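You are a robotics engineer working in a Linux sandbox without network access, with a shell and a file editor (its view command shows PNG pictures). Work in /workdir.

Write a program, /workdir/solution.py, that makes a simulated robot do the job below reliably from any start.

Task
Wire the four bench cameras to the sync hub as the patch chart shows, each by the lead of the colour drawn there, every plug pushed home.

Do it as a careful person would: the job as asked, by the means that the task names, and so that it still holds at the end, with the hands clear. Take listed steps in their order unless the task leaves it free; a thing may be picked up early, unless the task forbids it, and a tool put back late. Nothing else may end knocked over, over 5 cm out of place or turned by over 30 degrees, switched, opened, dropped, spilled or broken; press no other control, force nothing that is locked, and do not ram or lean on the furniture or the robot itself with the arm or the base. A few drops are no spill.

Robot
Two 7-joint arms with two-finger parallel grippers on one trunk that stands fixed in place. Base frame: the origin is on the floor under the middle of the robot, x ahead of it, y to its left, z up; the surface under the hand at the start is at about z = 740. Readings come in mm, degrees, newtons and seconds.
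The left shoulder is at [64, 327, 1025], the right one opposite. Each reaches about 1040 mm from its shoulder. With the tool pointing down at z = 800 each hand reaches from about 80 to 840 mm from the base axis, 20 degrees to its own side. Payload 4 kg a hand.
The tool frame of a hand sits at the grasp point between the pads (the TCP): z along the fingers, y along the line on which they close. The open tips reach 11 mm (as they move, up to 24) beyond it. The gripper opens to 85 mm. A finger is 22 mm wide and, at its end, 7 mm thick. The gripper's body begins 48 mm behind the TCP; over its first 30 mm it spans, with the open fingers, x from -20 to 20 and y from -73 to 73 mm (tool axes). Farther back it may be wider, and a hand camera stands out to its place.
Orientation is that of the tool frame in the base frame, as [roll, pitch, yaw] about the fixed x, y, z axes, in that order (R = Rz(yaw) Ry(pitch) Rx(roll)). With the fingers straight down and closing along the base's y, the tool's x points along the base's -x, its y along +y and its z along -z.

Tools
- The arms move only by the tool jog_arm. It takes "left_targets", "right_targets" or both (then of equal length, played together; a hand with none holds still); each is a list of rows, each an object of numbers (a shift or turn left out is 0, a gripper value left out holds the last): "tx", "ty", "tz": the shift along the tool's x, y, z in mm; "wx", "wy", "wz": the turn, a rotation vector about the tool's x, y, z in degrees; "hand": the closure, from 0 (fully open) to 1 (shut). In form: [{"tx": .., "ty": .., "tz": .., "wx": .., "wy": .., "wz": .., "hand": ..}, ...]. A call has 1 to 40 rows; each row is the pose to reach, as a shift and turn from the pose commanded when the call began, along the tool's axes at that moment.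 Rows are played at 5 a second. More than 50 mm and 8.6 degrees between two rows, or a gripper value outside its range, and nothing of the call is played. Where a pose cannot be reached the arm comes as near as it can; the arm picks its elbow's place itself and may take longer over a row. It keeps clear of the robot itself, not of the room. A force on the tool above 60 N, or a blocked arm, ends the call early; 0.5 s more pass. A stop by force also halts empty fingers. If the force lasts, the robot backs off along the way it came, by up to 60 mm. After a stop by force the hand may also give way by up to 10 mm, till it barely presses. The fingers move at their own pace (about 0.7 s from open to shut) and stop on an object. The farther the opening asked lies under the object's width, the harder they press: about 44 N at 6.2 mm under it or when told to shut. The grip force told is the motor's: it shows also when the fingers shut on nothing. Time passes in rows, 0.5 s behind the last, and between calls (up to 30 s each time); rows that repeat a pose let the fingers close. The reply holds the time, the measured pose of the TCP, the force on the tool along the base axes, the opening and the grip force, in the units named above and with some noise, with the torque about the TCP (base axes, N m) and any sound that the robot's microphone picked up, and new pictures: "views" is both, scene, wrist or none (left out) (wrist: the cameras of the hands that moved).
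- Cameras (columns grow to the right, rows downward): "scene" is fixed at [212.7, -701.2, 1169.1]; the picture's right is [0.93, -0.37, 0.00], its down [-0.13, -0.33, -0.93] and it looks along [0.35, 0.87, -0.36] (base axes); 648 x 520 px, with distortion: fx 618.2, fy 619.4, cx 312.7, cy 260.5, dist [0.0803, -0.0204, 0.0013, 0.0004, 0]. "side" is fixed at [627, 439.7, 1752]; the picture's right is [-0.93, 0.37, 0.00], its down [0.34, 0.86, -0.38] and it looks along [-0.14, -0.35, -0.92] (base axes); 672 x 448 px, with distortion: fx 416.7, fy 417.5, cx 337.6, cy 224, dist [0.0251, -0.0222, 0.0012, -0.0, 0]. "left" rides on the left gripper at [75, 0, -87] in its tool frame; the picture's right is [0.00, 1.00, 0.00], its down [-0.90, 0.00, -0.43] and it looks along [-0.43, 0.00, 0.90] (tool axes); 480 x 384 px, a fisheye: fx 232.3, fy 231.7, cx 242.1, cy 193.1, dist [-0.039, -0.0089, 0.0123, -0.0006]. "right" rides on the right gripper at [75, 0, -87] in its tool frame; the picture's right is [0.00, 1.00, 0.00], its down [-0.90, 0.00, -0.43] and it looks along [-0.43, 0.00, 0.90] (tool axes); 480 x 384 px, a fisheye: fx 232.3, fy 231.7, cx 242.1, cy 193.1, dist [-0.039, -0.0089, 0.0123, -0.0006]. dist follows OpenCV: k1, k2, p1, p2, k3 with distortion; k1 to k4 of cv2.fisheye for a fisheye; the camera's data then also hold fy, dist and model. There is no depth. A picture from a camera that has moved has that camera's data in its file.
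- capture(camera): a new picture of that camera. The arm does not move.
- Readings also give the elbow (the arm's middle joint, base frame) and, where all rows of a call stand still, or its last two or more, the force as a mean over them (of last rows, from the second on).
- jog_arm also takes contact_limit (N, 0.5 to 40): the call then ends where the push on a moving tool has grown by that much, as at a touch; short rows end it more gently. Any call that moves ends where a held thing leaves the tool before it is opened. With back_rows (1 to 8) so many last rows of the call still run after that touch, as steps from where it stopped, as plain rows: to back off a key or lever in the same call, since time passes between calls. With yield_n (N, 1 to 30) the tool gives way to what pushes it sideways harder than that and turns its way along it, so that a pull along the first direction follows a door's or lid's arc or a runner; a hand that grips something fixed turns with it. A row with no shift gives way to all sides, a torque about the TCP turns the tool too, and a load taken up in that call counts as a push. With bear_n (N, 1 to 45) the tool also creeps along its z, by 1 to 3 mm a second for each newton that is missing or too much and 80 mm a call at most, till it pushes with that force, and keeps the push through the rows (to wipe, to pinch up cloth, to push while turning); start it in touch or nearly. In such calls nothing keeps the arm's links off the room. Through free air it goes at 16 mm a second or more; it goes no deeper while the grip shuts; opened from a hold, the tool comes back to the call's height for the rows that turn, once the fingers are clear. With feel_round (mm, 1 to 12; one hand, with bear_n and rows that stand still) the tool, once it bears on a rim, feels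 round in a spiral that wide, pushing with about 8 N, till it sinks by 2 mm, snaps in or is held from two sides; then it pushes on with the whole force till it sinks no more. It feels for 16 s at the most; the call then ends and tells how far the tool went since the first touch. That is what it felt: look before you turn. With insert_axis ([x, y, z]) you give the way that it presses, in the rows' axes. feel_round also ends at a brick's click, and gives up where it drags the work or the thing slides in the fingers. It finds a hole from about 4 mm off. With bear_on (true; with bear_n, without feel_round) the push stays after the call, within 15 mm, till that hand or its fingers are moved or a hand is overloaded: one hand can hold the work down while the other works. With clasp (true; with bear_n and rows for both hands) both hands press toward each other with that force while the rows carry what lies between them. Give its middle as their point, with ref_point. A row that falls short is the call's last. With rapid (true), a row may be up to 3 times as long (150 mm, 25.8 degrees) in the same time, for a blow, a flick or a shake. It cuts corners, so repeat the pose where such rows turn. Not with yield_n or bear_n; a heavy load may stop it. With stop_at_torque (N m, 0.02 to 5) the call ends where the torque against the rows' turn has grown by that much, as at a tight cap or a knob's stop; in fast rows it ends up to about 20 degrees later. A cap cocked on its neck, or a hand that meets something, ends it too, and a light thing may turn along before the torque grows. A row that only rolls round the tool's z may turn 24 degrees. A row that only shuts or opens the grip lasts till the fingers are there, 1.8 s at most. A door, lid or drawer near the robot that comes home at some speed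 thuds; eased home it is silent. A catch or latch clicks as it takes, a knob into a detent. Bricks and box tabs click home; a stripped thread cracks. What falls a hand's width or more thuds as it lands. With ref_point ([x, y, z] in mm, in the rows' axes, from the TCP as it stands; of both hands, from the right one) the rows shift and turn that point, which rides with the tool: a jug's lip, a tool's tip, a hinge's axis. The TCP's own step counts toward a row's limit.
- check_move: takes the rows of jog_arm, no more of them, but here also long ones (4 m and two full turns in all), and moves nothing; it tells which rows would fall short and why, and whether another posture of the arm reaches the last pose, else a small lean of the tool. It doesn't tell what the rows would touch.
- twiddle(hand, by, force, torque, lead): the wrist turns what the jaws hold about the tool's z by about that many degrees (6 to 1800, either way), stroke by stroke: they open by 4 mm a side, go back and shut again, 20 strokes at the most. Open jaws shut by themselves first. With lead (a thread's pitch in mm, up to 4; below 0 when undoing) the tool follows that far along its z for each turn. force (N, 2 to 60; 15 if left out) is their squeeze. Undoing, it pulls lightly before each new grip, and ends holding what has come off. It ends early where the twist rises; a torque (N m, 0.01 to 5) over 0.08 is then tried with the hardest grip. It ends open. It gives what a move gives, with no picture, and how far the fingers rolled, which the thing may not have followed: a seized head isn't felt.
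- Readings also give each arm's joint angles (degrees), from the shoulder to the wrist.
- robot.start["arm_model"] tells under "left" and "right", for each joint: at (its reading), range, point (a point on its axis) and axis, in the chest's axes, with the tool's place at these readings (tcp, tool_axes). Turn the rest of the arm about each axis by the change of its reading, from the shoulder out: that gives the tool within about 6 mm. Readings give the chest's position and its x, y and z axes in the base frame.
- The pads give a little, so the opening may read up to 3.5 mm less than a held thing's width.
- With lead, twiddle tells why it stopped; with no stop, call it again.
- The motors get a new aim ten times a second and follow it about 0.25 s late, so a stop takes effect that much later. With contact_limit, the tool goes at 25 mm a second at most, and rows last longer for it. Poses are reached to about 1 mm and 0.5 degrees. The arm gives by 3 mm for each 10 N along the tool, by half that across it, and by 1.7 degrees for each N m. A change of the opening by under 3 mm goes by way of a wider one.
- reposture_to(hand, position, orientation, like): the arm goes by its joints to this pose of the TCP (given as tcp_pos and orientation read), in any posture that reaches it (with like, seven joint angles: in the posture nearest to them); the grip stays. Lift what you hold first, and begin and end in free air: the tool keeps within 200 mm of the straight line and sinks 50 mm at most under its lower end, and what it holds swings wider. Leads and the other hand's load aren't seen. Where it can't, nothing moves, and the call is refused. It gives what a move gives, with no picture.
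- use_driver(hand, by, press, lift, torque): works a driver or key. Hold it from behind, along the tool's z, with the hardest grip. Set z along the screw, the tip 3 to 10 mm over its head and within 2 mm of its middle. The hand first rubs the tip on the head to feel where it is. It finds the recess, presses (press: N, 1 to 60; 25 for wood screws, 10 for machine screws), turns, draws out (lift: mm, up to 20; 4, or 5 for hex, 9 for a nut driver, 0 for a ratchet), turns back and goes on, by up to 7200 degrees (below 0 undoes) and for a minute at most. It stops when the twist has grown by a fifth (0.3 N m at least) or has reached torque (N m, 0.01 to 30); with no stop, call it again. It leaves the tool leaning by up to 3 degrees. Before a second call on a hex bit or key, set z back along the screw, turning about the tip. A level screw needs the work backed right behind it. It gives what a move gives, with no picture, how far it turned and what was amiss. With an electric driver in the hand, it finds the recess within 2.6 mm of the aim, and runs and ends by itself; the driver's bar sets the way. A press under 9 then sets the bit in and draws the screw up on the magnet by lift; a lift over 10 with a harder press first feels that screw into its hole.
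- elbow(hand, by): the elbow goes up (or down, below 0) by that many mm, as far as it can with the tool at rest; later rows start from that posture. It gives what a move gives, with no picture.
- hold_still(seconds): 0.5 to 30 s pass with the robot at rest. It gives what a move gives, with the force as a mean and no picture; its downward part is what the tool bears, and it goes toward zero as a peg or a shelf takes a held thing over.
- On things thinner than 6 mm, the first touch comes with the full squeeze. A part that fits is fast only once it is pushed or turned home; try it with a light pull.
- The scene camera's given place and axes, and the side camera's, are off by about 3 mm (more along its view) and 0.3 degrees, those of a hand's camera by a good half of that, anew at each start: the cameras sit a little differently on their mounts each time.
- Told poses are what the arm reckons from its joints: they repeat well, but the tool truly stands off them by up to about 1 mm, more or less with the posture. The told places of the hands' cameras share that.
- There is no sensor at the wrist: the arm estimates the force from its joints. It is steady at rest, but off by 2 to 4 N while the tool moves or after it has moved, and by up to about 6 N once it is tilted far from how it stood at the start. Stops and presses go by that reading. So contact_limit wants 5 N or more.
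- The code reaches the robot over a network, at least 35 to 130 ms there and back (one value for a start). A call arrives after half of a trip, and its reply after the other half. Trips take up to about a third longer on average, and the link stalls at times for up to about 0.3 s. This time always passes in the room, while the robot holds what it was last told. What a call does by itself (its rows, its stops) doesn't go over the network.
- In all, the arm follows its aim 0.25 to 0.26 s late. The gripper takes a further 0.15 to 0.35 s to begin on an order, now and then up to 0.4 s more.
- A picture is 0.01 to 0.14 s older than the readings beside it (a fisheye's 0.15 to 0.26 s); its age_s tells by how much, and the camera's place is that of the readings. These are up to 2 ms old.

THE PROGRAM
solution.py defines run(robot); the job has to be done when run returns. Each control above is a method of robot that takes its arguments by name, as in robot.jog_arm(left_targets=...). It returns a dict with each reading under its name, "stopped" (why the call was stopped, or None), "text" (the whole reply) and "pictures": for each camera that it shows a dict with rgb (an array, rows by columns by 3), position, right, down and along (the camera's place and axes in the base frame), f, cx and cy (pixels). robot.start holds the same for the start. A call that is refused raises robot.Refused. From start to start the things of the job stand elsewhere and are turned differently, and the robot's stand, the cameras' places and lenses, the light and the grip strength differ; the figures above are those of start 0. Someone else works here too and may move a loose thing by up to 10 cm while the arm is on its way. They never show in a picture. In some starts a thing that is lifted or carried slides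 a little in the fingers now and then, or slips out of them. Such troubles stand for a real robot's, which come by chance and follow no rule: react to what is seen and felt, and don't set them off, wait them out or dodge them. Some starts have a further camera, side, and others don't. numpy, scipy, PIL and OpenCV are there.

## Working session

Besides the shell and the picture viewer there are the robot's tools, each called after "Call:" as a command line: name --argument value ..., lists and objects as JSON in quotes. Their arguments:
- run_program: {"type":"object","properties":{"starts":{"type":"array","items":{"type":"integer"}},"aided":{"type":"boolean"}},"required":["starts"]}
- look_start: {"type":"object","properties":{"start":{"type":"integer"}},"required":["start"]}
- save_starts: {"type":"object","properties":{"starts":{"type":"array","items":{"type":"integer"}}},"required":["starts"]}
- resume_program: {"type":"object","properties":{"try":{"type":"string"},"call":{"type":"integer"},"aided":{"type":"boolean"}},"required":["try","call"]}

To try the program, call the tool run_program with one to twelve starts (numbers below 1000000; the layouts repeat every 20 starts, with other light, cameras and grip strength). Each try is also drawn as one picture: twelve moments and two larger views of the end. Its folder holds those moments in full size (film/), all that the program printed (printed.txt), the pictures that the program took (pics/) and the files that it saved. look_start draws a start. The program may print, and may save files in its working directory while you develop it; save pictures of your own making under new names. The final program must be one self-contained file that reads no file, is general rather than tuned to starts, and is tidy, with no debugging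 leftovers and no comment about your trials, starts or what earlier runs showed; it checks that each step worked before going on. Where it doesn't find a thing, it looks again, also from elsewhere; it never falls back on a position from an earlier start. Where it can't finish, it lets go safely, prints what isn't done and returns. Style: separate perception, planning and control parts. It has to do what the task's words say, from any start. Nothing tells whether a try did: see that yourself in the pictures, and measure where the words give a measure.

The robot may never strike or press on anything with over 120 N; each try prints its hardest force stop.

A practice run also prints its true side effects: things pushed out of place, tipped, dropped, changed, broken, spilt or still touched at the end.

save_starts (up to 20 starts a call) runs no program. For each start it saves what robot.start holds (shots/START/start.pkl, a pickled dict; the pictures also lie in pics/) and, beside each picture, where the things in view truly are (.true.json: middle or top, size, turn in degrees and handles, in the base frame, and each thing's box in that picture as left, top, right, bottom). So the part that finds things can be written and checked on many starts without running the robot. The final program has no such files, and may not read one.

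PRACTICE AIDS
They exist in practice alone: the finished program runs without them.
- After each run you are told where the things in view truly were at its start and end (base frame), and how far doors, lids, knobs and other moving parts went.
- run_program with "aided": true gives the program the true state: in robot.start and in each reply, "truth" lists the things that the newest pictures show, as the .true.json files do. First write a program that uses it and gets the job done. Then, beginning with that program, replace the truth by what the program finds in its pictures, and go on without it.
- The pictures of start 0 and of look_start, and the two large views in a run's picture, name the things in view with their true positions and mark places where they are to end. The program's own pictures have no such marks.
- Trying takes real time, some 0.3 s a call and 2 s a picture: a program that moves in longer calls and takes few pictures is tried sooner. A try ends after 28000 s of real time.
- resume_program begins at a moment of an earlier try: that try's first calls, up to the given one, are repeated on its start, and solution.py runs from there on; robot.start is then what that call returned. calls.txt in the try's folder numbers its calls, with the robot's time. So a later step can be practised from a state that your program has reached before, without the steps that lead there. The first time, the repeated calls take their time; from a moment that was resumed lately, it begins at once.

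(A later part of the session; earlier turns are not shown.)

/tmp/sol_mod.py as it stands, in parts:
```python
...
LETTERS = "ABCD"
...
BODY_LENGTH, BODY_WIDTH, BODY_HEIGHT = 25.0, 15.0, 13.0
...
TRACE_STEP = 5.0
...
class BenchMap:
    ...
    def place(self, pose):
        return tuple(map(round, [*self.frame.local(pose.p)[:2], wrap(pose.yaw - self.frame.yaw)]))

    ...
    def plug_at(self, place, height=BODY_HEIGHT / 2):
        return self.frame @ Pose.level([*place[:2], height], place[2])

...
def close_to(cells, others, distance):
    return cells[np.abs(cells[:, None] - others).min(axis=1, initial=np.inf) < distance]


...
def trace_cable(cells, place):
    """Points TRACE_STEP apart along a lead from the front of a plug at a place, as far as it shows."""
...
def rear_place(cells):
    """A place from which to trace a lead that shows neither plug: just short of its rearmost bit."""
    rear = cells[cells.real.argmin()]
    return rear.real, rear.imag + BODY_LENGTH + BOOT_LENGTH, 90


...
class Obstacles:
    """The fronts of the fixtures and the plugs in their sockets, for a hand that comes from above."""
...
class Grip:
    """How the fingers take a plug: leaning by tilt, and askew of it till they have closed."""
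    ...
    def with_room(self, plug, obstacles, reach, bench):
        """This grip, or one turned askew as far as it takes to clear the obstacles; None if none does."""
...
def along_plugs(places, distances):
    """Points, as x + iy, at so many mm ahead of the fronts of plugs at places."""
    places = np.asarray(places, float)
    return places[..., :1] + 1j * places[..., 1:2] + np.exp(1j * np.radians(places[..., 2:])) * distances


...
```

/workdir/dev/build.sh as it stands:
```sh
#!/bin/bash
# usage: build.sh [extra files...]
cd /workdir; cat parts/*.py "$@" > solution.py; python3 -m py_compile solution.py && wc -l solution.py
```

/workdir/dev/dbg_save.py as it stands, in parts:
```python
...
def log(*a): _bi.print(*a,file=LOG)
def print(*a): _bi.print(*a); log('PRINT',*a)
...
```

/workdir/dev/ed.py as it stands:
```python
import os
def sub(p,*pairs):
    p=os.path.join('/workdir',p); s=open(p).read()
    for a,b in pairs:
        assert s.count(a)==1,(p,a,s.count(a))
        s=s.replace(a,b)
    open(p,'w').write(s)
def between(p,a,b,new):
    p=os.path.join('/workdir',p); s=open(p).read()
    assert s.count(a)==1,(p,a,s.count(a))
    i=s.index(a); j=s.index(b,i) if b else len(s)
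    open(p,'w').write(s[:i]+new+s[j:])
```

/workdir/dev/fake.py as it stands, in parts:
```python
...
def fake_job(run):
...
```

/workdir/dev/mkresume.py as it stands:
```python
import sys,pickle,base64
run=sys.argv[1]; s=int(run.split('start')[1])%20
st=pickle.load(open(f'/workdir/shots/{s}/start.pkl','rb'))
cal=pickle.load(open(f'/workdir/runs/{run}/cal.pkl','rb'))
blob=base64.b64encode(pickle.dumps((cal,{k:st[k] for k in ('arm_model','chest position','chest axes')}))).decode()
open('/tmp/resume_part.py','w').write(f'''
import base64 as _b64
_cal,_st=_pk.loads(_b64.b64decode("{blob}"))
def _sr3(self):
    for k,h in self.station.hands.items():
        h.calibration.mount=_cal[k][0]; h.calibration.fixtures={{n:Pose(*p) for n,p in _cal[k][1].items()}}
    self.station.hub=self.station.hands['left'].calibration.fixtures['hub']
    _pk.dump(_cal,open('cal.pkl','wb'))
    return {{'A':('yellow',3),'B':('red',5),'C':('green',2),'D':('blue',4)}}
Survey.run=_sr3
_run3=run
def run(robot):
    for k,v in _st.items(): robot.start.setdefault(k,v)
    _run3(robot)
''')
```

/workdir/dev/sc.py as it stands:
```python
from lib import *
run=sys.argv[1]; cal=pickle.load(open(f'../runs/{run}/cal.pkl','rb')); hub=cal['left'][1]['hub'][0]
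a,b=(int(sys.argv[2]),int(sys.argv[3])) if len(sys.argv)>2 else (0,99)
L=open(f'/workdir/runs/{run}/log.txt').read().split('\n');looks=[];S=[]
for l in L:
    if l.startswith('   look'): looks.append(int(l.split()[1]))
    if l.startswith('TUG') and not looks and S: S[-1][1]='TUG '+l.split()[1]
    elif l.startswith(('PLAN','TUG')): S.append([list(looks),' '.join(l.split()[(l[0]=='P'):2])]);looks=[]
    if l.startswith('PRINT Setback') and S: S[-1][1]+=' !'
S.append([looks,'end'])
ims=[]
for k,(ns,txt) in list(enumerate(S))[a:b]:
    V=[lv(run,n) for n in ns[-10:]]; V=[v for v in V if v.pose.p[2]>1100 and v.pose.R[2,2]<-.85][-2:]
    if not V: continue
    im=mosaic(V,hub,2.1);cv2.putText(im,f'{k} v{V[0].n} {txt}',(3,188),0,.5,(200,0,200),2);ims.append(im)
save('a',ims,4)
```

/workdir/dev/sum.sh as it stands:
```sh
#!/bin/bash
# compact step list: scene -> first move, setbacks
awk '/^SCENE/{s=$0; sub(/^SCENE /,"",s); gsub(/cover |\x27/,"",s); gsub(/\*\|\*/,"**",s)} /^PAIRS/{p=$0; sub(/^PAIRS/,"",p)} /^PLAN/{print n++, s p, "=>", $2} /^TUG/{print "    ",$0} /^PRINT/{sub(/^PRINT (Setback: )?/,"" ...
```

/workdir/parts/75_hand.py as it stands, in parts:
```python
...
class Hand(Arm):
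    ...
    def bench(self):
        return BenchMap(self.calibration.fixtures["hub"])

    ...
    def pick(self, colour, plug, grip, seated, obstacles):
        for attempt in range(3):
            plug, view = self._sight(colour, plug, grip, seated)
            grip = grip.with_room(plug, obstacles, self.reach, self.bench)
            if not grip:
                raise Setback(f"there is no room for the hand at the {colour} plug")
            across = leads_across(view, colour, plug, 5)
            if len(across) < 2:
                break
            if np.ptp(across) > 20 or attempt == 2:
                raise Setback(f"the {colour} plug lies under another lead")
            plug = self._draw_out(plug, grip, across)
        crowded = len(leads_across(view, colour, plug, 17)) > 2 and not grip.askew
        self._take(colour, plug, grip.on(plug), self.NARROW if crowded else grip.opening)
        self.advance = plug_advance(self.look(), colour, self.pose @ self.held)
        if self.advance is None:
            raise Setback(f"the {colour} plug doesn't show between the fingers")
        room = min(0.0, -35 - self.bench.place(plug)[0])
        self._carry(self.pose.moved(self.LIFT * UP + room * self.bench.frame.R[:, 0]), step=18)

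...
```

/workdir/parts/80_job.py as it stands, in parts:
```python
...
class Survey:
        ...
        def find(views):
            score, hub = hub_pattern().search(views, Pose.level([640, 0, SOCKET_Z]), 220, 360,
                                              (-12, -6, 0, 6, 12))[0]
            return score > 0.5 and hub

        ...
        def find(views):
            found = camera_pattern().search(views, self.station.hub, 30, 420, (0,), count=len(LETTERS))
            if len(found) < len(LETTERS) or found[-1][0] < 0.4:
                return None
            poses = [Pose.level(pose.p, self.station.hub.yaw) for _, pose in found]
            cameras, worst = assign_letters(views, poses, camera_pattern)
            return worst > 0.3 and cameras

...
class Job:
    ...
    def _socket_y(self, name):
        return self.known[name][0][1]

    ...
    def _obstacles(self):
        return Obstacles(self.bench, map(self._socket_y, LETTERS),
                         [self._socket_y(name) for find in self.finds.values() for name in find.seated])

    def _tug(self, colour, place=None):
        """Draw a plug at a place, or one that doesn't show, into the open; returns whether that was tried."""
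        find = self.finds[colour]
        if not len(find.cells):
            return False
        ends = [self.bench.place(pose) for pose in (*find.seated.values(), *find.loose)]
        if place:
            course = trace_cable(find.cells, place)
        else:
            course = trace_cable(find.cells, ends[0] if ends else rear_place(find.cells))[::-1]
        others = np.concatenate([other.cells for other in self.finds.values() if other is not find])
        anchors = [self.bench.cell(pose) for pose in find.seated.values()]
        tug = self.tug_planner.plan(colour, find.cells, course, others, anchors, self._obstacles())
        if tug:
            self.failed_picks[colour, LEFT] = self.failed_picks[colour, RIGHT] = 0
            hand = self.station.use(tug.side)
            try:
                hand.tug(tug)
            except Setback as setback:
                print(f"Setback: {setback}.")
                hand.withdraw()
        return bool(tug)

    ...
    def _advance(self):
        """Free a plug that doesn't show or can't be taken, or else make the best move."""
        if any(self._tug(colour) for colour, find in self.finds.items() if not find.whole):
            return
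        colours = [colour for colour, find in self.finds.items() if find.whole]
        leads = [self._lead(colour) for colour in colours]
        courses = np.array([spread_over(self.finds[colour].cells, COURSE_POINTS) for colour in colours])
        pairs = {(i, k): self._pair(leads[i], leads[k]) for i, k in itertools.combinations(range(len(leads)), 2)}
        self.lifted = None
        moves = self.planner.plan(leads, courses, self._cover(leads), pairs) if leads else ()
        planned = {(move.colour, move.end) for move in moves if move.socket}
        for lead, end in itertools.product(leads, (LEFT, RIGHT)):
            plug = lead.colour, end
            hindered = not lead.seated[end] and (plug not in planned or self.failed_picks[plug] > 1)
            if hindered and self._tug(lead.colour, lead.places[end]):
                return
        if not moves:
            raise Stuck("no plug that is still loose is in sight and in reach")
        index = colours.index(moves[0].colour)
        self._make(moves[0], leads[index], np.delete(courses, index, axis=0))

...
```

View /workdir/view/a.png

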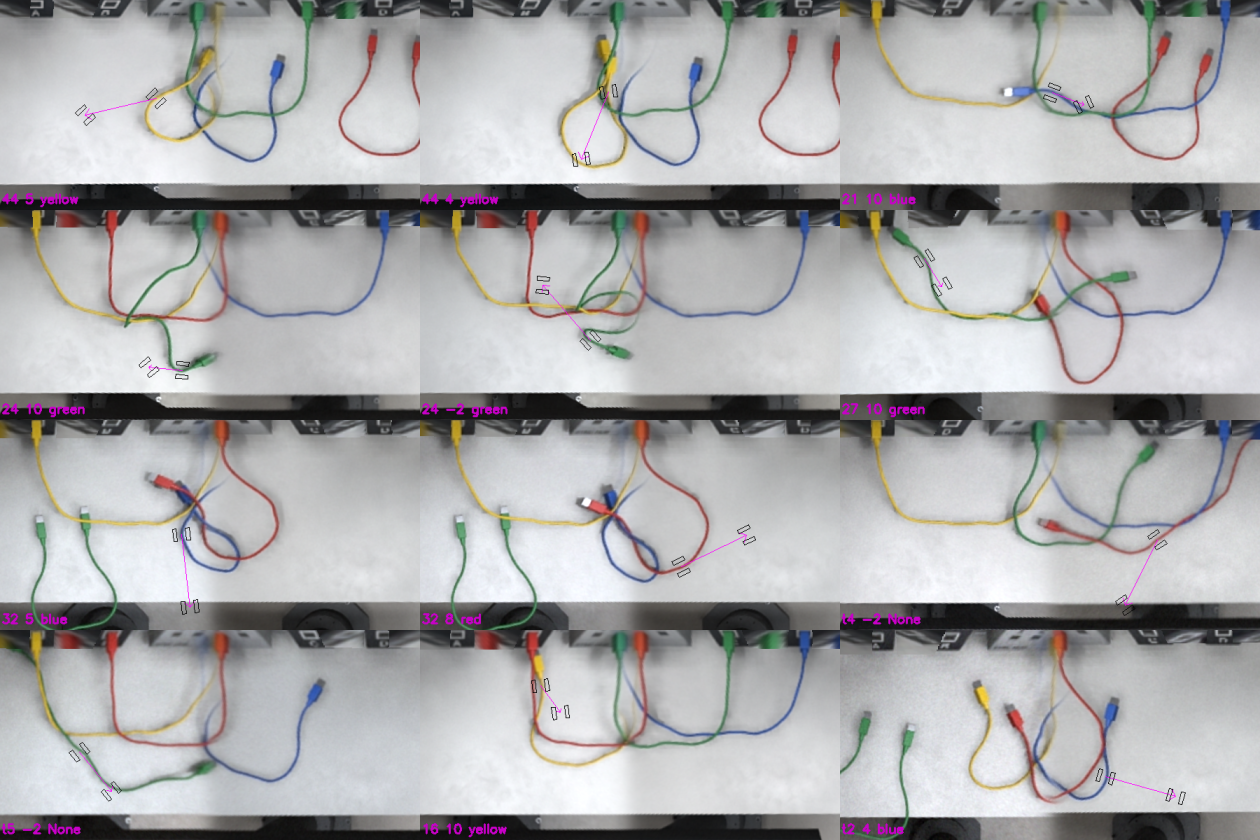

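```bash
cd /workdir/dev && python3 mkresume.py 014_start44 && ./build.sh dev/dbg_save.py /tmp/resume_part.py
```

```text
2094 solution.py
```

Call:
resume_program --try "014_start44" --call 139

```text
start 44: the program ran to its end; ended at 687 s after 261 calls; force stops 0; side effects: none; picture: runs/015_start44/film.png
truly, at the start (base frame, mm): yellow patch lead middle [292.0, 196.0, 744.0]; yellow plug middle [410.0, 249.0, 746.0], turned -84.0 degrees; yellow plug middle [419.0, 169.0, 746.0], turned -84.0 degrees; red patch lead middle [332.0, -233.0, 743.0]; red plug middle [459.0, -211.0, 746.0], turned -98.0 degrees; red plug middle [448.0, -290.0, 746.0], turned -98.0 degrees; green patch lead middle [273.0, 305.0, 744.0]; green plug middle [381.0, 380.0, 746.0], turned -76.0 degrees; green plug middle [401.0, 297.0, 747.0], turned -73.0 degrees; blue patch lead middle [271.0, -26.0, 743.0]; blue plug middle [380.0, 43.0, 746.0], turned -75.0 degrees; blue plug middle [400.0, -34.0, 746.0], turned -75.0 degrees; patch chart middle [763.0, -2.0, 918.0], turned -75.0 degrees
truly, at the end (base frame, mm): yellow patch lead middle [384.0, 93.0, 759.0]; yellow plug middle [496.0, 97.0, 781.0], turned -92.0 degrees; yellow plug middle [487.0, 141.0, 749.0], turned -47.0 degrees; red patch lead middle [379.0, 149.0, 763.0]; red plug middle [496.0, 269.0, 782.0], turned -89.0 degrees; red plug middle [497.0, 29.0, 782.0], turned -90.0 degrees; green patch lead middle [392.0, 42.0, 761.0]; green plug middle [495.0, 132.0, 781.0], turned -93.0 degrees; green plug middle [496.0, -110.0, 782.0], turned -91.0 degrees; blue patch lead middle [356.0, 67.0, 749.0]; blue plug middle [496.0, 64.0, 781.0], turned -93.0 degrees; blue plug middle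 [427.0, -50.0, 746.0], turned -132.0 degrees; patch chart middle [763.0, -2.0, 918.0], turned -75.0 degrees
Setback: the yellow plug doesn't show between the fingers.
Setback: the left hand fell short of its goal.
Setback: something is in the way of the left hand's fingers.
Setback: there is no room for the hand at the yellow plug.
Setback: there is no room for the hand at the yellow plug.
Setback: the yellow plug isn't where it was.
Setback: the yellow plug isn't where it was.
Setback: the yellow plug isn't where it was.
Setback: the yellow plug isn't where it was.
Setback: the yellow plug isn't where it was.
Setback: the yellow plug isn't where it was.
Setback: the yellow plug isn't where it was.
Setback: the yellow plug isn't where it was.
Setback: the yellow plug isn't where it was.
Setback: the yellow plug isn't where it was.
Setback: the yellow plug isn't where it was.
Setback: the yellow plug isn't where it was.
Setback: the yellow plug isn't where it was.
Setback: the yellow plug isn't where it was.
Setback: the yellow plug isn't where it was.
Setback: the yellow plug isn't where it was.
Setback: the yellow plug isn't where it was.
Setback: the yellow plug isn't where it was.
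Setback: the yellow plug isn't where it was.
Giving up: too many moves have failed.
Not done: the yellow lead to camera A, the green lead to port 2, the green lead to camera C, the blue lead to port 4, the blue lead to camera D.
```

```bash
cd /workdir/dev && ./sum.sh 015_start44 | head -34 | cut -c1-170; python3 sc.py 015_start44 0 12
```

```text
0 y:-62,-1,-35|* r:-37,-291,-8|-49,-371,-9 g:** b:*|-82,-125,-15 [] yg0g yb0y gb0g => yLl>A
     ! the yellow plug doesn't show between the fingers.
     ! the left hand fell short of its goal.
     pop
1 y:-92,46,-60|-21,-25,-47 r:-38,-291,-7|-50,-371,-9 g:** b:*|-77,-130,-20 [yL<g1.0, bR<g0.7] yg0g yb1y gb0g => yLl(5,0)>A
     ! something is in the way of the left hand's fingers.
2 y:-88,59,-56|-25,-27,-46 r:-38,-291,-7|-50,-371,-9 g:** b:*|-77,-130,-20 [yL<g1.0, bR<g0.7] yg1g yb1y gb0g => yRl>3
     TUG yellow ('left', (-120, 120, -78), (-133, 179, -33))
3 y:-97,75,-54|-98,60,-66 r:-38,-291,-7|-50,-370,-9 g:** b:*|-77,-130,-25 [yL<g1.0, yR<g0.5, bR<g1.0] yg0g yb0y gb0g => yRl>3
4 y:-12,-17,-13|* r:-38,-291,-8|-50,-371,-9 g:** b:*|-77,-130,-20 [] yg0y yb0y gb0g => yLl>A
     ! there is no room for the hand at the yellow plug.
5 y:-12,-14,-31|* r:-38,-291,-7|-50,-371,-9 g:** b:*|-77,-130,-20 [yL<b0.0] yg0y yb0y gb0g => rLr>(-70,-64,30)
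6 y:-12,-14,-31|* r:-70,-57,35|-49,-372,-39 g:** b:*|-77,-130,-20 [yL<b0.0] yg0y yb0y rg1r rb1r gb0g => rRr>(-190,-160,-45)
7 y:19,61,3|* r:-81,-90,-16|-191,-159,-40 g:** b:*|-78,-129,-20 [bR<g0.0] yg1y yb0y rg0r rb1r gb0g => rLl>B
8 y:-12,-17,-12|* r:*|-207,-145,-80 g:** b:*|-74,-135,-36 [bR<g0.5] yg0y yb0y rg1 rb0r gb0g => yLl(5,0)>A
     ! there is no room for the hand at the yellow plug.
9 y:-12,-13,-30|* r:*|-207,-146,-80 g:** b:*|-74,-134,-36 [yL<b0.1, bR<g0.3] yg0y yb0y rg1 rb0r gb0g => rRr>5
     TUG yellow ('left', (-101, 30, -19), (-199, -55, -19))
10 y:-31,69,173|* r:*|-213,-140,-88 g:** b:*|-74,-136,-42 [bR<g0.3] yg1y yb0y rg1 rb0r gb0g => rRr>5
11 y:-2,68,14|* r:** g:** b:*|-74,-136,-41 [bR<g0.4] yg1y yb0y rg1r rb1r gb0g => yLl>A
     ! the yellow plug isn't where it was.
12 y:-31,67,175|* r:** g:** b:*|-74,-136,-41 [bR<g0.4] yg1y yb0y rg1r rb1r gb0g => yLl(5,0)>A
     ! the yellow plug isn't where it was.
13 y:-30,69,171|* r:** g:** b:*|-74,-136,-42 [bR<g0.4] yg1y yb0y rg1r rb1r gb0g => yLl>A
     TUG yellow None
     ! the yellow plug isn't where it was.
14 y:-31,70,169|* r:** g:** b:*|-74,-136,-41 [bR<g0.4] yg1y yb0y rg1r rb1r gb0g => yLl(5,0)>A
     TUG yellow None
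     ! the yellow plug isn't where it was.
15 y:-36,66,179|* r:** g:** b:*|-74,-136,-41 [bR<g0.5] yg1y yb0y rg1r rb1r gb0g => yLl>A
     TUG yellow None
     ! the yellow plug isn't where it was.
16 y:-30,68,173|* r:** g:** b:*|-74,-136,-42 [bR<g0.4] yg1y yb0y rg1r rb1r gb0g => yLl(5,0)>A
     TUG yellow None
```

View /workdir/view/a.png

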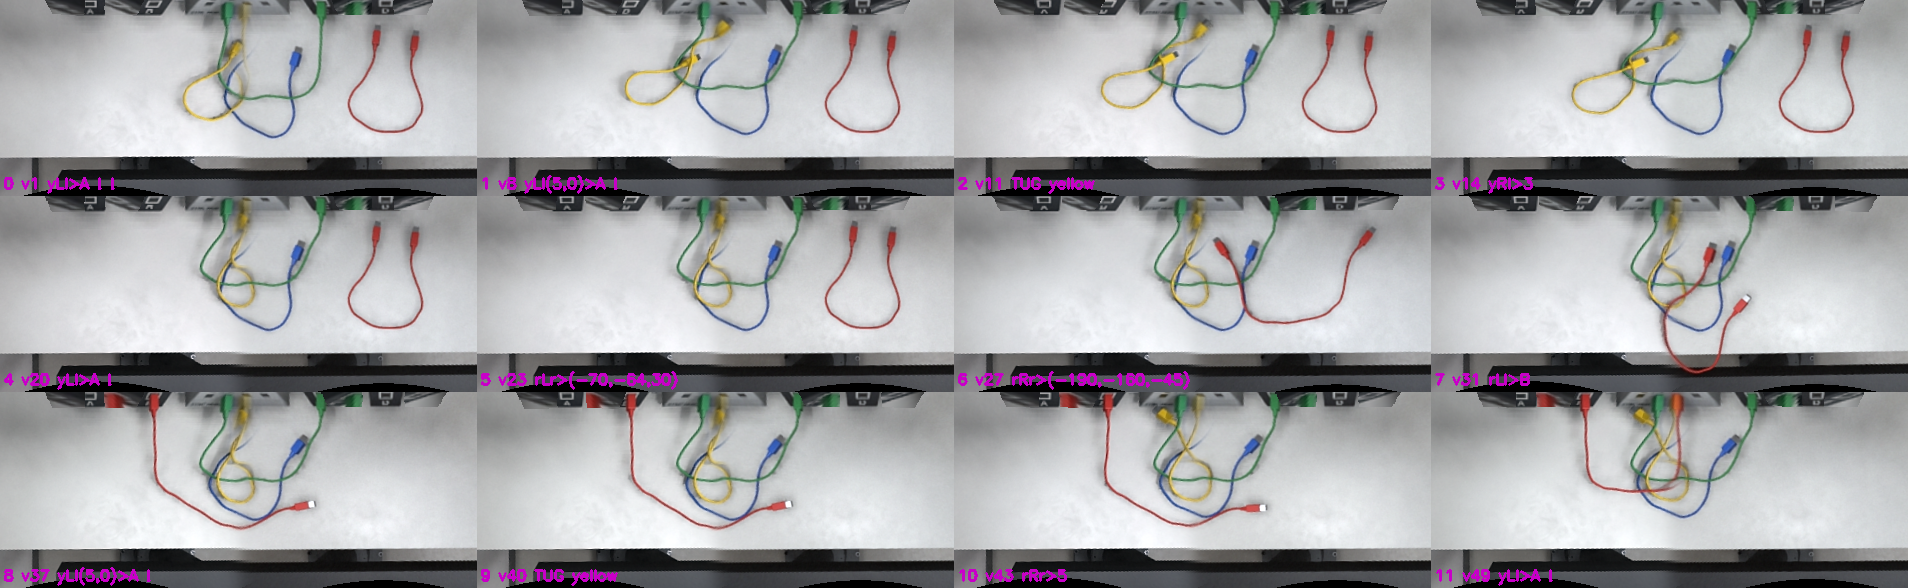

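```bash
cd /workdir/dev && python3 - <<'E'
from ed import *
sub('parts/75_hand.py',
('''        if self.advance is None:
            raise''','''        if self.advance is None:
            self.held = None
            raise'''))
between('parts/80_job.py','        ends = [self.bench.place(pose) for pose in (*find','        others = np.concatenate','''        course = trace_cable(find.cells, place) if place else []
        if len(course) * TRACE_STEP < 80:
            ends = [end for end in map(self.bench.place, (*find.seated.values(), *find.loose)) if end != place]
            course = trace_cable(find.cells, ends[0] if ends else rear_place(find.cells))[::-1]
''')
sub('parts/80_job.py',
('''    def _tug(self, colour, place=None):
''','''    def _hemmed_in(self, lead, end):
        """Whether a plug lies under the cable that hangs from its other end, or leaves a hand no room."""
        plug, obstacles = self.bench.plug_at(lead.places[end]), self._obstacles()
        if lead.seated[1 - end]:
            hanging = trace_cable(self.finds[lead.colour].cells, lead.places[1 - end])[:int(130 / TRACE_STEP)]
            if len(close_to(hanging, along_plugs(lead.places[end], -BODY_LENGTH / 2), 18)):
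                return True
        return not any(Grip(tilt).with_room(plug, obstacles, hand.reach, self.bench)
                       for tilt in (15, 5) for hand in self.hands.values())

    def _tug(self, colour, place=None):
'''),
('''            hindered = not lead.seated[end] and (plug not in planned or self.failed_picks[plug] > 1)
            if hindered and self._tug(lead.colour, lead.places[end]):
''','''            if lead.seated[end]:
                continue
            hindered = plug not in planned or self.failed_picks[plug] > 1 or self._hemmed_in(lead, end)
            if hindered and self._tug(lead.colour, lead.places[end]):
'''))
E
cat > t33.py <<'E'
from fake import *
import re
for run in sorted(glob.glob('../runs/01[34]_*')):
    run=os.path.basename(run); job=fake_job(run); out=[]
    L=[l for l in open(f'../runs/{run}/log.txt') if l.startswith('SCENE')]
    for n,l in enumerate(L):
        d={c:(a,b) for c,a,b in re.findall(r'(\w):([^ |]+)\|([^ ]+)',l.split('cover')[0])}
        ys=[job._socket_y(nm) for c,names in job.sockets.items() if c[0] in d for nm,t in zip(names,d[c[0]]) if t=='*']
        ob=Obstacles(job.bench,map(job._socket_y,LETTERS),ys)
        for c,ts in d.items():
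            for e,t in enumerate(ts):
                if t!='*':
                    plug=job.bench.plug_at(tuple(map(int,t.split(','))))
                    if not any(Grip(k).with_room(plug,ob,h.reach,job.bench) for k in (15,5) for h in job.hands.values()): out.append(f"{n}{c}{'LR'[e]}({t})")
    if out: print(run,*out[:5])
E
python3 t33.py; ./build.sh dev/dbg_save.py
```

```text
013_start21 8bL(-11,-19,49) 9rL(-40,-208,-20) 9bL(-10,-19,49) 10rL(-40,-208,-20) 11rL(-40,-208,-20)
013_start27 10gL(-11,278,50) 11gL(-11,277,50) 12gL(-11,277,50) 13gL(3,260,40) 14gL(2,260,41)
013_start29 3rL(-63,68,54) 4rL(-38,42,22) 5rL(-37,43,22) 6rL(-36,43,22) 7rL(-37,43,22)
013_start32 10bR(-38,241,51) 11bR(-38,240,56) 12bR(-61,206,61) 13bR(-61,206,62) 14bR(-61,206,61)
014_start43 5bR(-41,-162,14) 6bR(-42,-162,15)
014_start44 4yR(-45,52,8)
2092 solution.py
```

Call:
run_program --starts '[64,66,69,61,72,77,62,68,75,78,73,74]'

```text
start 64: the program ran to its end; ended at 569 s after 359 calls; force stops 0; side effects: none; picture: runs/016_start64/film.png
truly, at the start (base frame, mm): yellow patch lead middle [292.0, 196.0, 744.0]; yellow plug middle [410.0, 249.0, 746.0], turned -84.0 degrees; yellow plug middle [419.0, 169.0, 746.0], turned -84.0 degrees; red patch lead middle [332.0, -233.0, 743.0]; red plug middle [459.0, -211.0, 746.0], turned -98.0 degrees; red plug middle [448.0, -290.0, 746.0], turned -98.0 degrees; green patch lead middle [273.0, 305.0, 744.0]; green plug middle [381.0, 380.0, 746.0], turned -76.0 degrees; green plug middle [401.0, 297.0, 747.0], turned -73.0 degrees; blue patch lead middle [271.0, -26.0, 743.0]; blue plug middle [380.0, 43.0, 746.0], turned -75.0 degrees; blue plug middle [400.0, -34.0, 746.0], turned -75.0 degrees; patch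 chart middle [763.0, -2.0, 918.0], turned -75.0 degrees
truly, at the end (base frame, mm): yellow patch lead middle [403.0, 207.0, 762.0]; yellow plug middle [495.0, 388.0, 782.0], turned -84.0 degrees; yellow plug middle [496.0, 97.0, 782.0], turned -90.0 degrees; red patch lead middle [381.0, 147.0, 758.0]; red plug middle [497.0, 270.0, 782.0], turned -90.0 degrees; red plug middle [497.0, 29.0, 782.0], turned -90.0 degrees; green patch lead middle [396.0, 40.0, 759.0]; green plug middle [497.0, 131.0, 782.0], turned -90.0 degrees; green plug middle [496.0, -110.0, 782.0], turned -90.0 degrees; blue patch lead middle [399.0, -61.0, 759.0]; blue plug middle [497.0, 63.0, 782.0], turned -90.0 degrees; blue plug middle [496.0, -230.0, 782.0], turned -90.0 degrees; patch chart middle [763.0, -2.0, 918.0], turned -75.0 degrees
Setback: the blue plug slipped out of the fingers.
Setback: the fingers shut at 7.2 mm, not on the green cable.
All four cameras are wired as the chart shows.

start 66: the program ran to its end; ended at 432 s after 280 calls; force stops 0; side effects: none; picture: runs/016_start66/film.png
truly, at the start (base frame, mm): yellow patch lead middle [384.0, 15.0, 743.0]; yellow plug middle [478.0, 104.0, 746.0], turned -65.0 degrees; yellow plug middle [512.0, 31.0, 746.0], turned -65.0 degrees; red patch lead middle [303.0, -239.0, 744.0]; red plug middle [426.0, -243.0, 747.0], turned -114.0 degrees; red plug middle [405.0, -338.0, 746.0], turned -118.0 degrees; green patch lead middle [311.0, 288.0, 743.0]; green plug middle [429.0, 341.0, 746.0], turned -84.0 degrees; green plug middle [438.0, 261.0, 746.0], turned -84.0 degrees; blue patch lead middle [304.0, -117.0, 744.0]; blue plug middle [401.0, -25.0, 747.0], turned -62.0 degrees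; blue plug middle [428.0, -100.0, 746.0], turned -64.0 degrees; patch chart middle [775.0, 73.0, 918.0], turned -90.0 degrees
truly, at the end (base frame, mm): yellow patch lead middle [438.0, 139.0, 759.0]; yellow plug middle [547.0, 290.0, 782.0], turned -90.0 degrees; yellow plug middle [546.0, -3.0, 782.0], turned -90.0 degrees; red patch lead middle [432.0, 55.0, 757.0]; red plug middle [547.0, 170.0, 782.0], turned -90.0 degrees; red plug middle [546.0, -71.0, 782.0], turned -90.0 degrees; green patch lead middle [431.0, -89.0, 758.0]; green plug middle [547.0, 31.0, 782.0], turned -90.0 degrees; green plug middle [546.0, -210.0, 782.0], turned -90.0 degrees; blue patch lead middle [440.0, -185.0, 756.0]; blue plug middle [546.0, -37.0, 781.0], turned -90.0 degrees; blue plug middle [546.0, -330.0, 782.0], turned -90.0 degrees; patch chart middle [775.0, 73.0, 918.0], turned -90.0 degrees
Setback: the fingers shut at 7.7 mm, not on the red cable.
All four cameras are wired as the chart shows.

start 69: the program ran to its end; ended at 438 s after 286 calls; force stops 1, the hardest at 60 N; side effects: none; picture: runs/016_start69/film.png
truly, at the start (base frame, mm): yellow patch lead middle [460.0, 105.0, 743.0]; yellow plug middle [589.0, 110.0, 746.0], turned -106.0 degrees; yellow plug middle [567.0, 33.0, 746.0], turned -106.0 degrees; red patch lead middle [486.0, -136.0, 744.0]; red plug middle [613.0, -155.0, 746.0], turned -115.0 degrees; red plug middle [580.0, -227.0, 746.0], turned -116.0 degrees; green patch lead middle [537.0, 317.0, 743.0]; green plug middle [655.0, 371.0, 746.0], turned -83.0 degrees; green plug middle [664.0, 292.0, 746.0], turned -83.0 degrees; blue patch lead middle [486.0, -96.0, 744.0]; blue plug middle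 [602.0, -31.0, 746.0], turned -79.0 degrees; blue plug middle [613.0, -112.0, 747.0], turned -78.0 degrees
truly, at the end (base frame, mm): yellow patch lead middle [605.0, 161.0, 762.0]; yellow plug middle [697.0, 339.0, 782.0], turned -89.0 degrees; yellow plug middle [696.0, 47.0, 782.0], turned -89.0 degrees; red patch lead middle [584.0, 106.0, 757.0]; red plug middle [696.0, 219.0, 782.0], turned -89.0 degrees; red plug middle [696.0, -21.0, 782.0], turned -91.0 degrees; green patch lead middle [581.0, -40.0, 759.0]; green plug middle [696.0, 80.0, 782.0], turned -90.0 degrees; green plug middle [696.0, -160.0, 783.0], turned -90.0 degrees; blue patch lead middle [601.0, -107.0, 760.0]; blue plug middle [696.0, 13.0, 782.0], turned -90.0 degrees; blue plug middle [696.0, -280.0, 782.0], turned -90.0 degrees; patch chart middle [941.0, -26.0, 918.0], turned -92.0 degrees
Setback: the fingers shut at 6.8 mm, not on the yellow plug's sides.
Setback: the red plug lies under another lead.
Setback: the red plug lies under another lead.
All four cameras are wired as the chart shows.

start 61: the program ran to its end; ended at 442 s after 298 calls; force stops 0; side effects: none; picture: runs/016_start61/film.png
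truly, at the start (base frame, mm): yellow patch lead middle [377.0, 61.0, 744.0]; yellow plug middle [476.0, 146.0, 746.0], turned -67.0 degrees; yellow plug middle [505.0, 73.0, 747.0], turned -70.0 degrees; red patch lead middle [374.0, -117.0, 744.0]; red plug middle [505.0, -123.0, 746.0], turned -110.0 degrees; red plug middle [474.0, -197.0, 746.0], turned -112.0 degrees; green patch lead middle [377.0, 412.0, 743.0]; green plug middle [500.0, 453.0, 746.0], turned -90.0 degrees; green plug middle [500.0, 373.0, 746.0], turned -90.0 degrees; blue patch lead middle [378.0, -4.0, 745.0]; blue plug middle [513.0, 15.0, 746.0], turned -99.0 degrees; blue plug middle [486.0, -68.0, 747.0], turned -102.0 degrees; patch chart middle [827.0, 162.0, 918.0], turned -86.0 degrees
truly, at the end (base frame, mm): yellow patch lead middle [454.0, 212.0, 762.0]; yellow plug middle [547.0, 390.0, 782.0], turned -90.0 degrees; yellow plug middle [547.0, 97.0, 782.0], turned -90.0 degrees; red patch lead middle [432.0, 155.0, 757.0]; red plug middle [547.0, 270.0, 782.0], turned -90.0 degrees; red plug middle [546.0, 29.0, 782.0], turned -90.0 degrees; green patch lead middle [430.0, 10.0, 760.0]; green plug middle [547.0, 131.0, 782.0], turned -90.0 degrees; green plug middle [546.0, -110.0, 783.0], turned -90.0 degrees; blue patch lead middle [452.0, -54.0, 761.0]; blue plug middle [547.0, 63.0, 782.0], turned -90.0 degrees; blue plug middle [546.0, -230.0, 782.0], turned -91.0 degrees
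Setback: the red plug slipped out of the fingers.
All four cameras are wired as the chart shows.

start 72: the program ran to its end; ended at 407 s after 272 calls; force stops 0; side effects: none; picture: runs/016_start72/film.png
truly, at the start (base frame, mm): yellow patch lead middle [420.0, 1.0, 743.0]; yellow plug middle [516.0, 84.0, 746.0], turned -68.0 degrees; yellow plug middle [552.0, 10.0, 746.0], turned -67.0 degrees; red patch lead middle [454.0, -188.0, 744.0]; red plug middle [584.0, -186.0, 746.0], turned -108.0 degrees; red plug middle [559.0, -261.0, 746.0], turned -108.0 degrees; green patch lead middle [375.0, 275.0, 741.0]; green plug middle [491.0, 332.0, 746.0], turned -82.0 degrees; green plug middle [503.0, 253.0, 746.0], turned -82.0 degrees; blue patch lead middle [427.0, -98.0, 745.0]; blue plug middle [549.0, -48.0, 747.0], turned -83.0 degrees; blue plug middle [551.0, -128.0, 747.0], turned -84.0 degrees
truly, at the end (base frame, mm): yellow patch lead middle [539.0, 193.0, 757.0]; yellow plug middle [647.0, 340.0, 782.0], turned -90.0 degrees; yellow plug middle [646.0, 47.0, 781.0], turned -91.0 degrees; red patch lead middle [532.0, 98.0, 757.0]; red plug middle [647.0, 220.0, 782.0], turned -90.0 degrees; red plug middle [646.0, -21.0, 782.0], turned -90.0 degrees; green patch lead middle [531.0, -38.0, 759.0]; green plug middle [647.0, 80.0, 782.0], turned -90.0 degrees; green plug middle [646.0, -160.0, 782.0], turned -90.0 degrees; blue patch lead middle [540.0, -133.0, 758.0]; blue plug middle [646.0, 12.0, 782.0], turned -90.0 degrees; blue plug middle [646.0, -280.0, 782.0], turned -90.0 degrees
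All four cameras are wired as the chart shows.

start 77: the program ran to its end; ended at 390 s after 264 calls; force stops 0; side effects: none; picture: runs/016_start77/film.png
truly, at the start (base frame, mm): yellow patch lead middle [390.0, 52.0, 743.0]; yellow plug middle [516.0, 83.0, 746.0], turned -94.0 degrees; yellow plug middle [510.0, 3.0, 746.0], turned -94.0 degrees; red patch lead middle [409.0, -240.0, 744.0]; red plug middle [538.0, -270.0, 746.0], turned -120.0 degrees; red plug middle [489.0, -341.0, 746.0], turned -123.0 degrees; green patch lead middle [433.0, 315.0, 743.0]; green plug middle [562.0, 299.0, 746.0], turned -115.0 degrees; green plug middle [528.0, 226.0, 746.0], turned -115.0 degrees; blue patch lead middle [378.0, -174.0, 743.0]; blue plug middle [471.0, -84.0, 746.0], turned -65.0 degrees; blue plug middle [505.0, -153.0, 747.0], turned -66.0 degrees; patch chart middle [866.0, -126.0, 918.0], turned -100.0 degrees
truly, at the end (base frame, mm): yellow patch lead middle [488.0, 89.0, 760.0]; yellow plug middle [597.0, 240.0, 782.0], turned -90.0 degrees; yellow plug middle [596.0, -53.0, 782.0], turned -90.0 degrees; red patch lead middle [482.0, 6.0, 757.0]; red plug middle [597.0, 120.0, 782.0], turned -90.0 degrees; red plug middle [596.0, -121.0, 782.0], turned -90.0 degrees; green patch lead middle [481.0, -139.0, 759.0]; green plug middle [597.0, -19.0, 782.0], turned -90.0 degrees; green plug middle [596.0, -260.0, 782.0], turned -90.0 degrees; blue patch lead middle [490.0, -234.0, 757.0]; blue plug middle [596.0, -88.0, 782.0], turned -90.0 degrees; blue plug middle [596.0, -380.0, 782.0], turned -90.0 degrees
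All four cameras are wired as the chart shows.

start 62: the program ran to its end; ended at 352 s after 239 calls; force stops 0; side effects: none; picture: runs/016_start62/film.png
truly, at the start (base frame, mm): yellow patch lead middle [430.0, 35.0, 743.0]; yellow plug middle [528.0, 103.0, 746.0], turned -62.0 degrees; yellow plug middle [566.0, 32.0, 746.0], turned -62.0 degrees; red patch lead middle [319.0, -311.0, 741.0]; red plug middle [427.0, -240.0, 746.0], turned -75.0 degrees; red plug middle [448.0, -317.0, 746.0], turned -75.0 degrees; green patch lead middle [343.0, 305.0, 742.0]; green plug middle [473.0, 310.0, 746.0], turned -106.0 degrees; green plug middle [451.0, 233.0, 746.0], turned -106.0 degrees; blue patch lead middle [364.0, -89.0, 743.0]; blue plug middle [488.0, -52.0, 746.0], turned -91.0 degrees; blue plug middle [486.0, -132.0, 746.0], turned -91.0 degrees
truly, at the end (base frame, mm): yellow patch lead middle [487.0, 143.0, 758.0]; yellow plug middle [597.0, 290.0, 782.0], turned -90.0 degrees; yellow plug middle [596.0, -3.0, 782.0], turned -90.0 degrees; red patch lead middle [481.0, 56.0, 757.0]; red plug middle [597.0, 170.0, 782.0], turned -90.0 degrees; red plug middle [596.0, -71.0, 782.0], turned -90.0 degrees; green patch lead middle [480.0, -88.0, 758.0]; green plug middle [597.0, 31.0, 782.0], turned -90.0 degrees; green plug middle [596.0, -210.0, 781.0], turned -91.0 degrees; blue patch lead middle [490.0, -184.0, 757.0]; blue plug middle [596.0, -38.0, 782.0], turned -90.0 degrees; blue plug middle [596.0, -330.0, 782.0], turned -90.0 degrees
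All four cameras are wired as the chart shows.

start 68: the program ran to its end; ended at 564 s after 379 calls; force stops 0; side effects: none; picture: runs/016_start68/film.png
truly, at the start (base frame, mm): yellow patch lead middle [428.0, 35.0, 743.0]; yellow plug middle [553.0, 67.0, 746.0], turned -94.0 degrees; yellow plug middle [548.0, -13.0, 746.0], turned -94.0 degrees; red patch lead middle [462.0, -436.0, 743.0]; red plug middle [542.0, -335.0, 746.0], turned -57.0 degrees; red plug middle [587.0, -402.0, 746.0], turned -57.0 degrees; green patch lead middle [364.0, 312.0, 743.0]; green plug middle [487.0, 272.0, 746.0], turned -126.0 degrees; green plug middle [440.0, 207.0, 746.0], turned -126.0 degrees; blue patch lead middle [430.0, -138.0, 743.0]; blue plug middle [534.0, -61.0, 746.0], turned -71.0 degrees; blue plug middle [560.0, -137.0, 746.0], turned -71.0 degrees; patch chart middle [876.0, -73.0, 918.0], turned -85.0 degrees
truly, at the end (base frame, mm): yellow patch lead middle [490.0, 143.0, 756.0]; yellow plug middle [597.0, 290.0, 782.0], turned -90.0 degrees; yellow plug middle [596.0, -3.0, 782.0], turned -90.0 degrees; red patch lead middle [481.0, 48.0, 759.0]; red plug middle [597.0, 169.0, 782.0], turned -90.0 degrees; red plug middle [596.0, -71.0, 782.0], turned -90.0 degrees; green patch lead middle [481.0, -92.0, 757.0]; green plug middle [596.0, 30.0, 781.0], turned -90.0 degrees; green plug middle [596.0, -210.0, 782.0], turned -90.0 degrees; blue patch lead middle [490.0, -183.0, 756.0]; blue plug middle [596.0, -38.0, 782.0], turned -90.0 degrees; blue plug middle [596.0, -330.0, 782.0], turned -90.0 degrees
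Setback: the green plug has slid in the fingers.
Setback: something is in the way of the right hand's fingers.
Setback: something is in the way of the right hand's fingers.
Setback: the red plug slipped out of the fingers.
Setback: the fingers shut at 7.6 mm, not on the red plug's sides.
All four cameras are wired as the chart shows.

start 75: the program ran to its end; ended at 1078 s after 753 calls; force stops 0; side effects: none; picture: runs/016_start75/film.png
truly, at the start (base frame, mm): yellow patch lead middle [358.0, 100.0, 743.0]; yellow plug middle [468.0, 168.0, 746.0], turned -77.0 degrees; yellow plug middle [487.0, 90.0, 746.0], turned -77.0 degrees; red patch lead middle [380.0, -323.0, 743.0]; red plug middle [484.0, -246.0, 746.0], turned -71.0 degrees; red plug middle [510.0, -322.0, 746.0], turned -71.0 degrees; green patch lead middle [302.0, 311.0, 743.0]; green plug middle [430.0, 329.0, 746.0], turned -100.0 degrees; green plug middle [416.0, 250.0, 746.0], turned -100.0 degrees; blue patch lead middle [368.0, -73.0, 743.0]; blue plug middle [495.0, -94.0, 746.0], turned -117.0 degrees; blue plug middle [459.0, -165.0, 746.0], turned -117.0 degrees; patch chart middle [804.0, 16.0, 918.0], turned -88.0 degrees
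truly, at the end (base frame, mm): yellow patch lead middle [452.0, 150.0, 771.0]; yellow plug middle [547.0, 290.0, 782.0], turned -90.0 degrees; yellow plug middle [546.0, -3.0, 782.0], turned -90.0 degrees; red patch lead middle [431.0, 48.0, 758.0]; red plug middle [547.0, 170.0, 782.0], turned -90.0 degrees; red plug middle [546.0, -71.0, 782.0], turned -90.0 degrees; green patch lead middle [431.0, -85.0, 759.0]; green plug middle [546.0, 31.0, 782.0], turned -90.0 degrees; green plug middle [546.0, -210.0, 782.0], turned -90.0 degrees; blue patch lead middle [440.0, -185.0, 757.0]; blue plug middle [546.0, -37.0, 782.0], turned -90.0 degrees; blue plug middle [546.0, -330.0, 782.0], turned -90.0 degrees
Setback: the yellow plug isn't where it was.
Setback: the yellow plug isn't where it was.
All four cameras are wired as the chart shows.

start 78: the program ran to its end; ended at 621 s after 428 calls; force stops 0; side effects: none; picture: runs/016_start78/film.png
truly, at the start (base frame, mm): yellow patch lead middle [470.0, 38.0, 743.0]; yellow plug middle [552.0, 139.0, 746.0], turned -55.0 degrees; yellow plug middle [595.0, 73.0, 747.0], turned -60.0 degrees; red patch lead middle [475.0, -255.0, 743.0]; red plug middle [592.0, -201.0, 746.0], turned -83.0 degrees; red plug middle [602.0, -281.0, 746.0], turned -83.0 degrees; green patch lead middle [531.0, 228.0, 743.0]; green plug middle [649.0, 280.0, 746.0], turned -84.0 degrees; green plug middle [658.0, 201.0, 746.0], turned -84.0 degrees; blue patch lead middle [502.0, -4.0, 744.0]; blue plug middle [631.0, 4.0, 746.0], turned -104.0 degrees; blue plug middle [611.0, -74.0, 746.0], turned -104.0 degrees
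truly, at the end (base frame, mm): yellow patch lead middle [590.0, 194.0, 757.0]; yellow plug middle [696.0, 340.0, 782.0], turned -90.0 degrees; yellow plug middle [696.0, 47.0, 782.0], turned -90.0 degrees; red patch lead middle [585.0, 103.0, 759.0]; red plug middle [696.0, 220.0, 782.0], turned -90.0 degrees; red plug middle [697.0, -21.0, 782.0], turned -90.0 degrees; green patch lead middle [583.0, -43.0, 758.0]; green plug middle [696.0, 81.0, 782.0], turned -90.0 degrees; green plug middle [697.0, -160.0, 782.0], turned -90.0 degrees; blue patch lead middle [588.0, -122.0, 762.0]; blue plug middle [697.0, 13.0, 782.0], turned -90.0 degrees; blue plug middle [696.0, -280.0, 782.0], turned -90.0 degrees
Setback: the red plug lies under another lead.
Setback: the red plug lies under another lead.
All four cameras are wired as the chart shows.

start 73: the program ran to its end; ended at 386 s after 260 calls; force stops 0; side effects: none; picture: runs/016_start73/film.png
truly, at the start (base frame, mm): yellow patch lead middle [433.0, 78.0, 743.0]; yellow plug middle [528.0, 166.0, 746.0], turned -65.0 degrees; yellow plug middle [562.0, 93.0, 746.0], turned -65.0 degrees; red patch lead middle [477.0, -175.0, 743.0]; red plug middle [591.0, -113.0, 746.0], turned -80.0 degrees; red plug middle [605.0, -192.0, 746.0], turned -80.0 degrees; green patch lead middle [437.0, 379.0, 743.0]; green plug middle [565.0, 357.0, 746.0], turned -118.0 degrees; green plug middle [528.0, 286.0, 746.0], turned -118.0 degrees; blue patch lead middle [475.0, 57.0, 746.0]; blue plug middle [609.0, 39.0, 746.0], turned -115.0 degrees; blue plug middle [574.0, -33.0, 746.0], turned -115.0 degrees
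truly, at the end (base frame, mm): yellow patch lead middle [539.0, 235.0, 758.0]; yellow plug middle [647.0, 390.0, 782.0], turned -90.0 degrees; yellow plug middle [647.0, 97.0, 782.0], turned -90.0 degrees; red patch lead middle [535.0, 173.0, 760.0]; red plug middle [646.0, 271.0, 782.0], turned -93.0 degrees; red plug middle [646.0, 29.0, 782.0], turned -90.0 degrees; green patch lead middle [530.0, 9.0, 760.0]; green plug middle [647.0, 131.0, 782.0], turned -90.0 degrees; green plug middle [646.0, -110.0, 782.0], turned -90.0 degrees; blue patch lead middle [535.0, -85.0, 759.0]; blue plug middle [646.0, 63.0, 782.0], turned -90.0 degrees; blue plug middle [646.0, -230.0, 782.0], turned -90.0 degrees; patch chart middle [894.0, -33.0, 918.0], turned -82.0 degrees
Setback: the blue plug has slid in the fingers.
All four cameras are wired as the chart shows.

start 74: the program ran to its end; ended at 401 s after 269 calls; force stops 0; side effects: none; picture: runs/016_start74/film.png
truly, at the start (base frame, mm): yellow patch lead middle [317.0, 52.0, 744.0]; yellow plug middle [428.0, 116.0, 746.0], turned -79.0 degrees; yellow plug middle [448.0, 34.0, 746.0], turned -81.0 degrees; red patch lead middle [315.0, -360.0, 743.0]; red plug middle [412.0, -287.0, 746.0], turned -72.0 degrees; red plug middle [454.0, -363.0, 746.0], turned -79.0 degrees; green patch lead middle [294.0, 198.0, 743.0]; green plug middle [415.0, 252.0, 746.0], turned -83.0 degrees; green plug middle [418.0, 174.0, 746.0], turned -84.0 degrees; blue patch lead middle [328.0, -176.0, 743.0]; blue plug middle [446.0, -126.0, 746.0], turned -84.0 degrees; blue plug middle [453.0, -205.0, 746.0], turned -89.0 degrees; patch chart middle [776.0, 27.0, 918.0], turned -95.0 degrees
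truly, at the end (base frame, mm): yellow patch lead middle [390.0, 93.0, 756.0]; yellow plug middle [497.0, 240.0, 782.0], turned -90.0 degrees; yellow plug middle [497.0, -53.0, 782.0], turned -90.0 degrees; red patch lead middle [381.0, 1.0, 758.0]; red plug middle [496.0, 120.0, 782.0], turned -90.0 degrees; red plug middle [496.0, -121.0, 781.0], turned -90.0 degrees; green patch lead middle [382.0, -148.0, 757.0]; green plug middle [496.0, -19.0, 782.0], turned -90.0 degrees; green plug middle [497.0, -260.0, 782.0], turned -90.0 degrees; blue patch lead middle [388.0, -230.0, 760.0]; blue plug middle [496.0, -87.0, 782.0], turned -90.0 degrees; blue plug middle [497.0, -380.0, 782.0], turned -90.0 degrees
Setback: the green plug slipped out of the fingers.
Setback: the green plug slipped out of the fingers.
All four cameras are wired as the chart shows.
```

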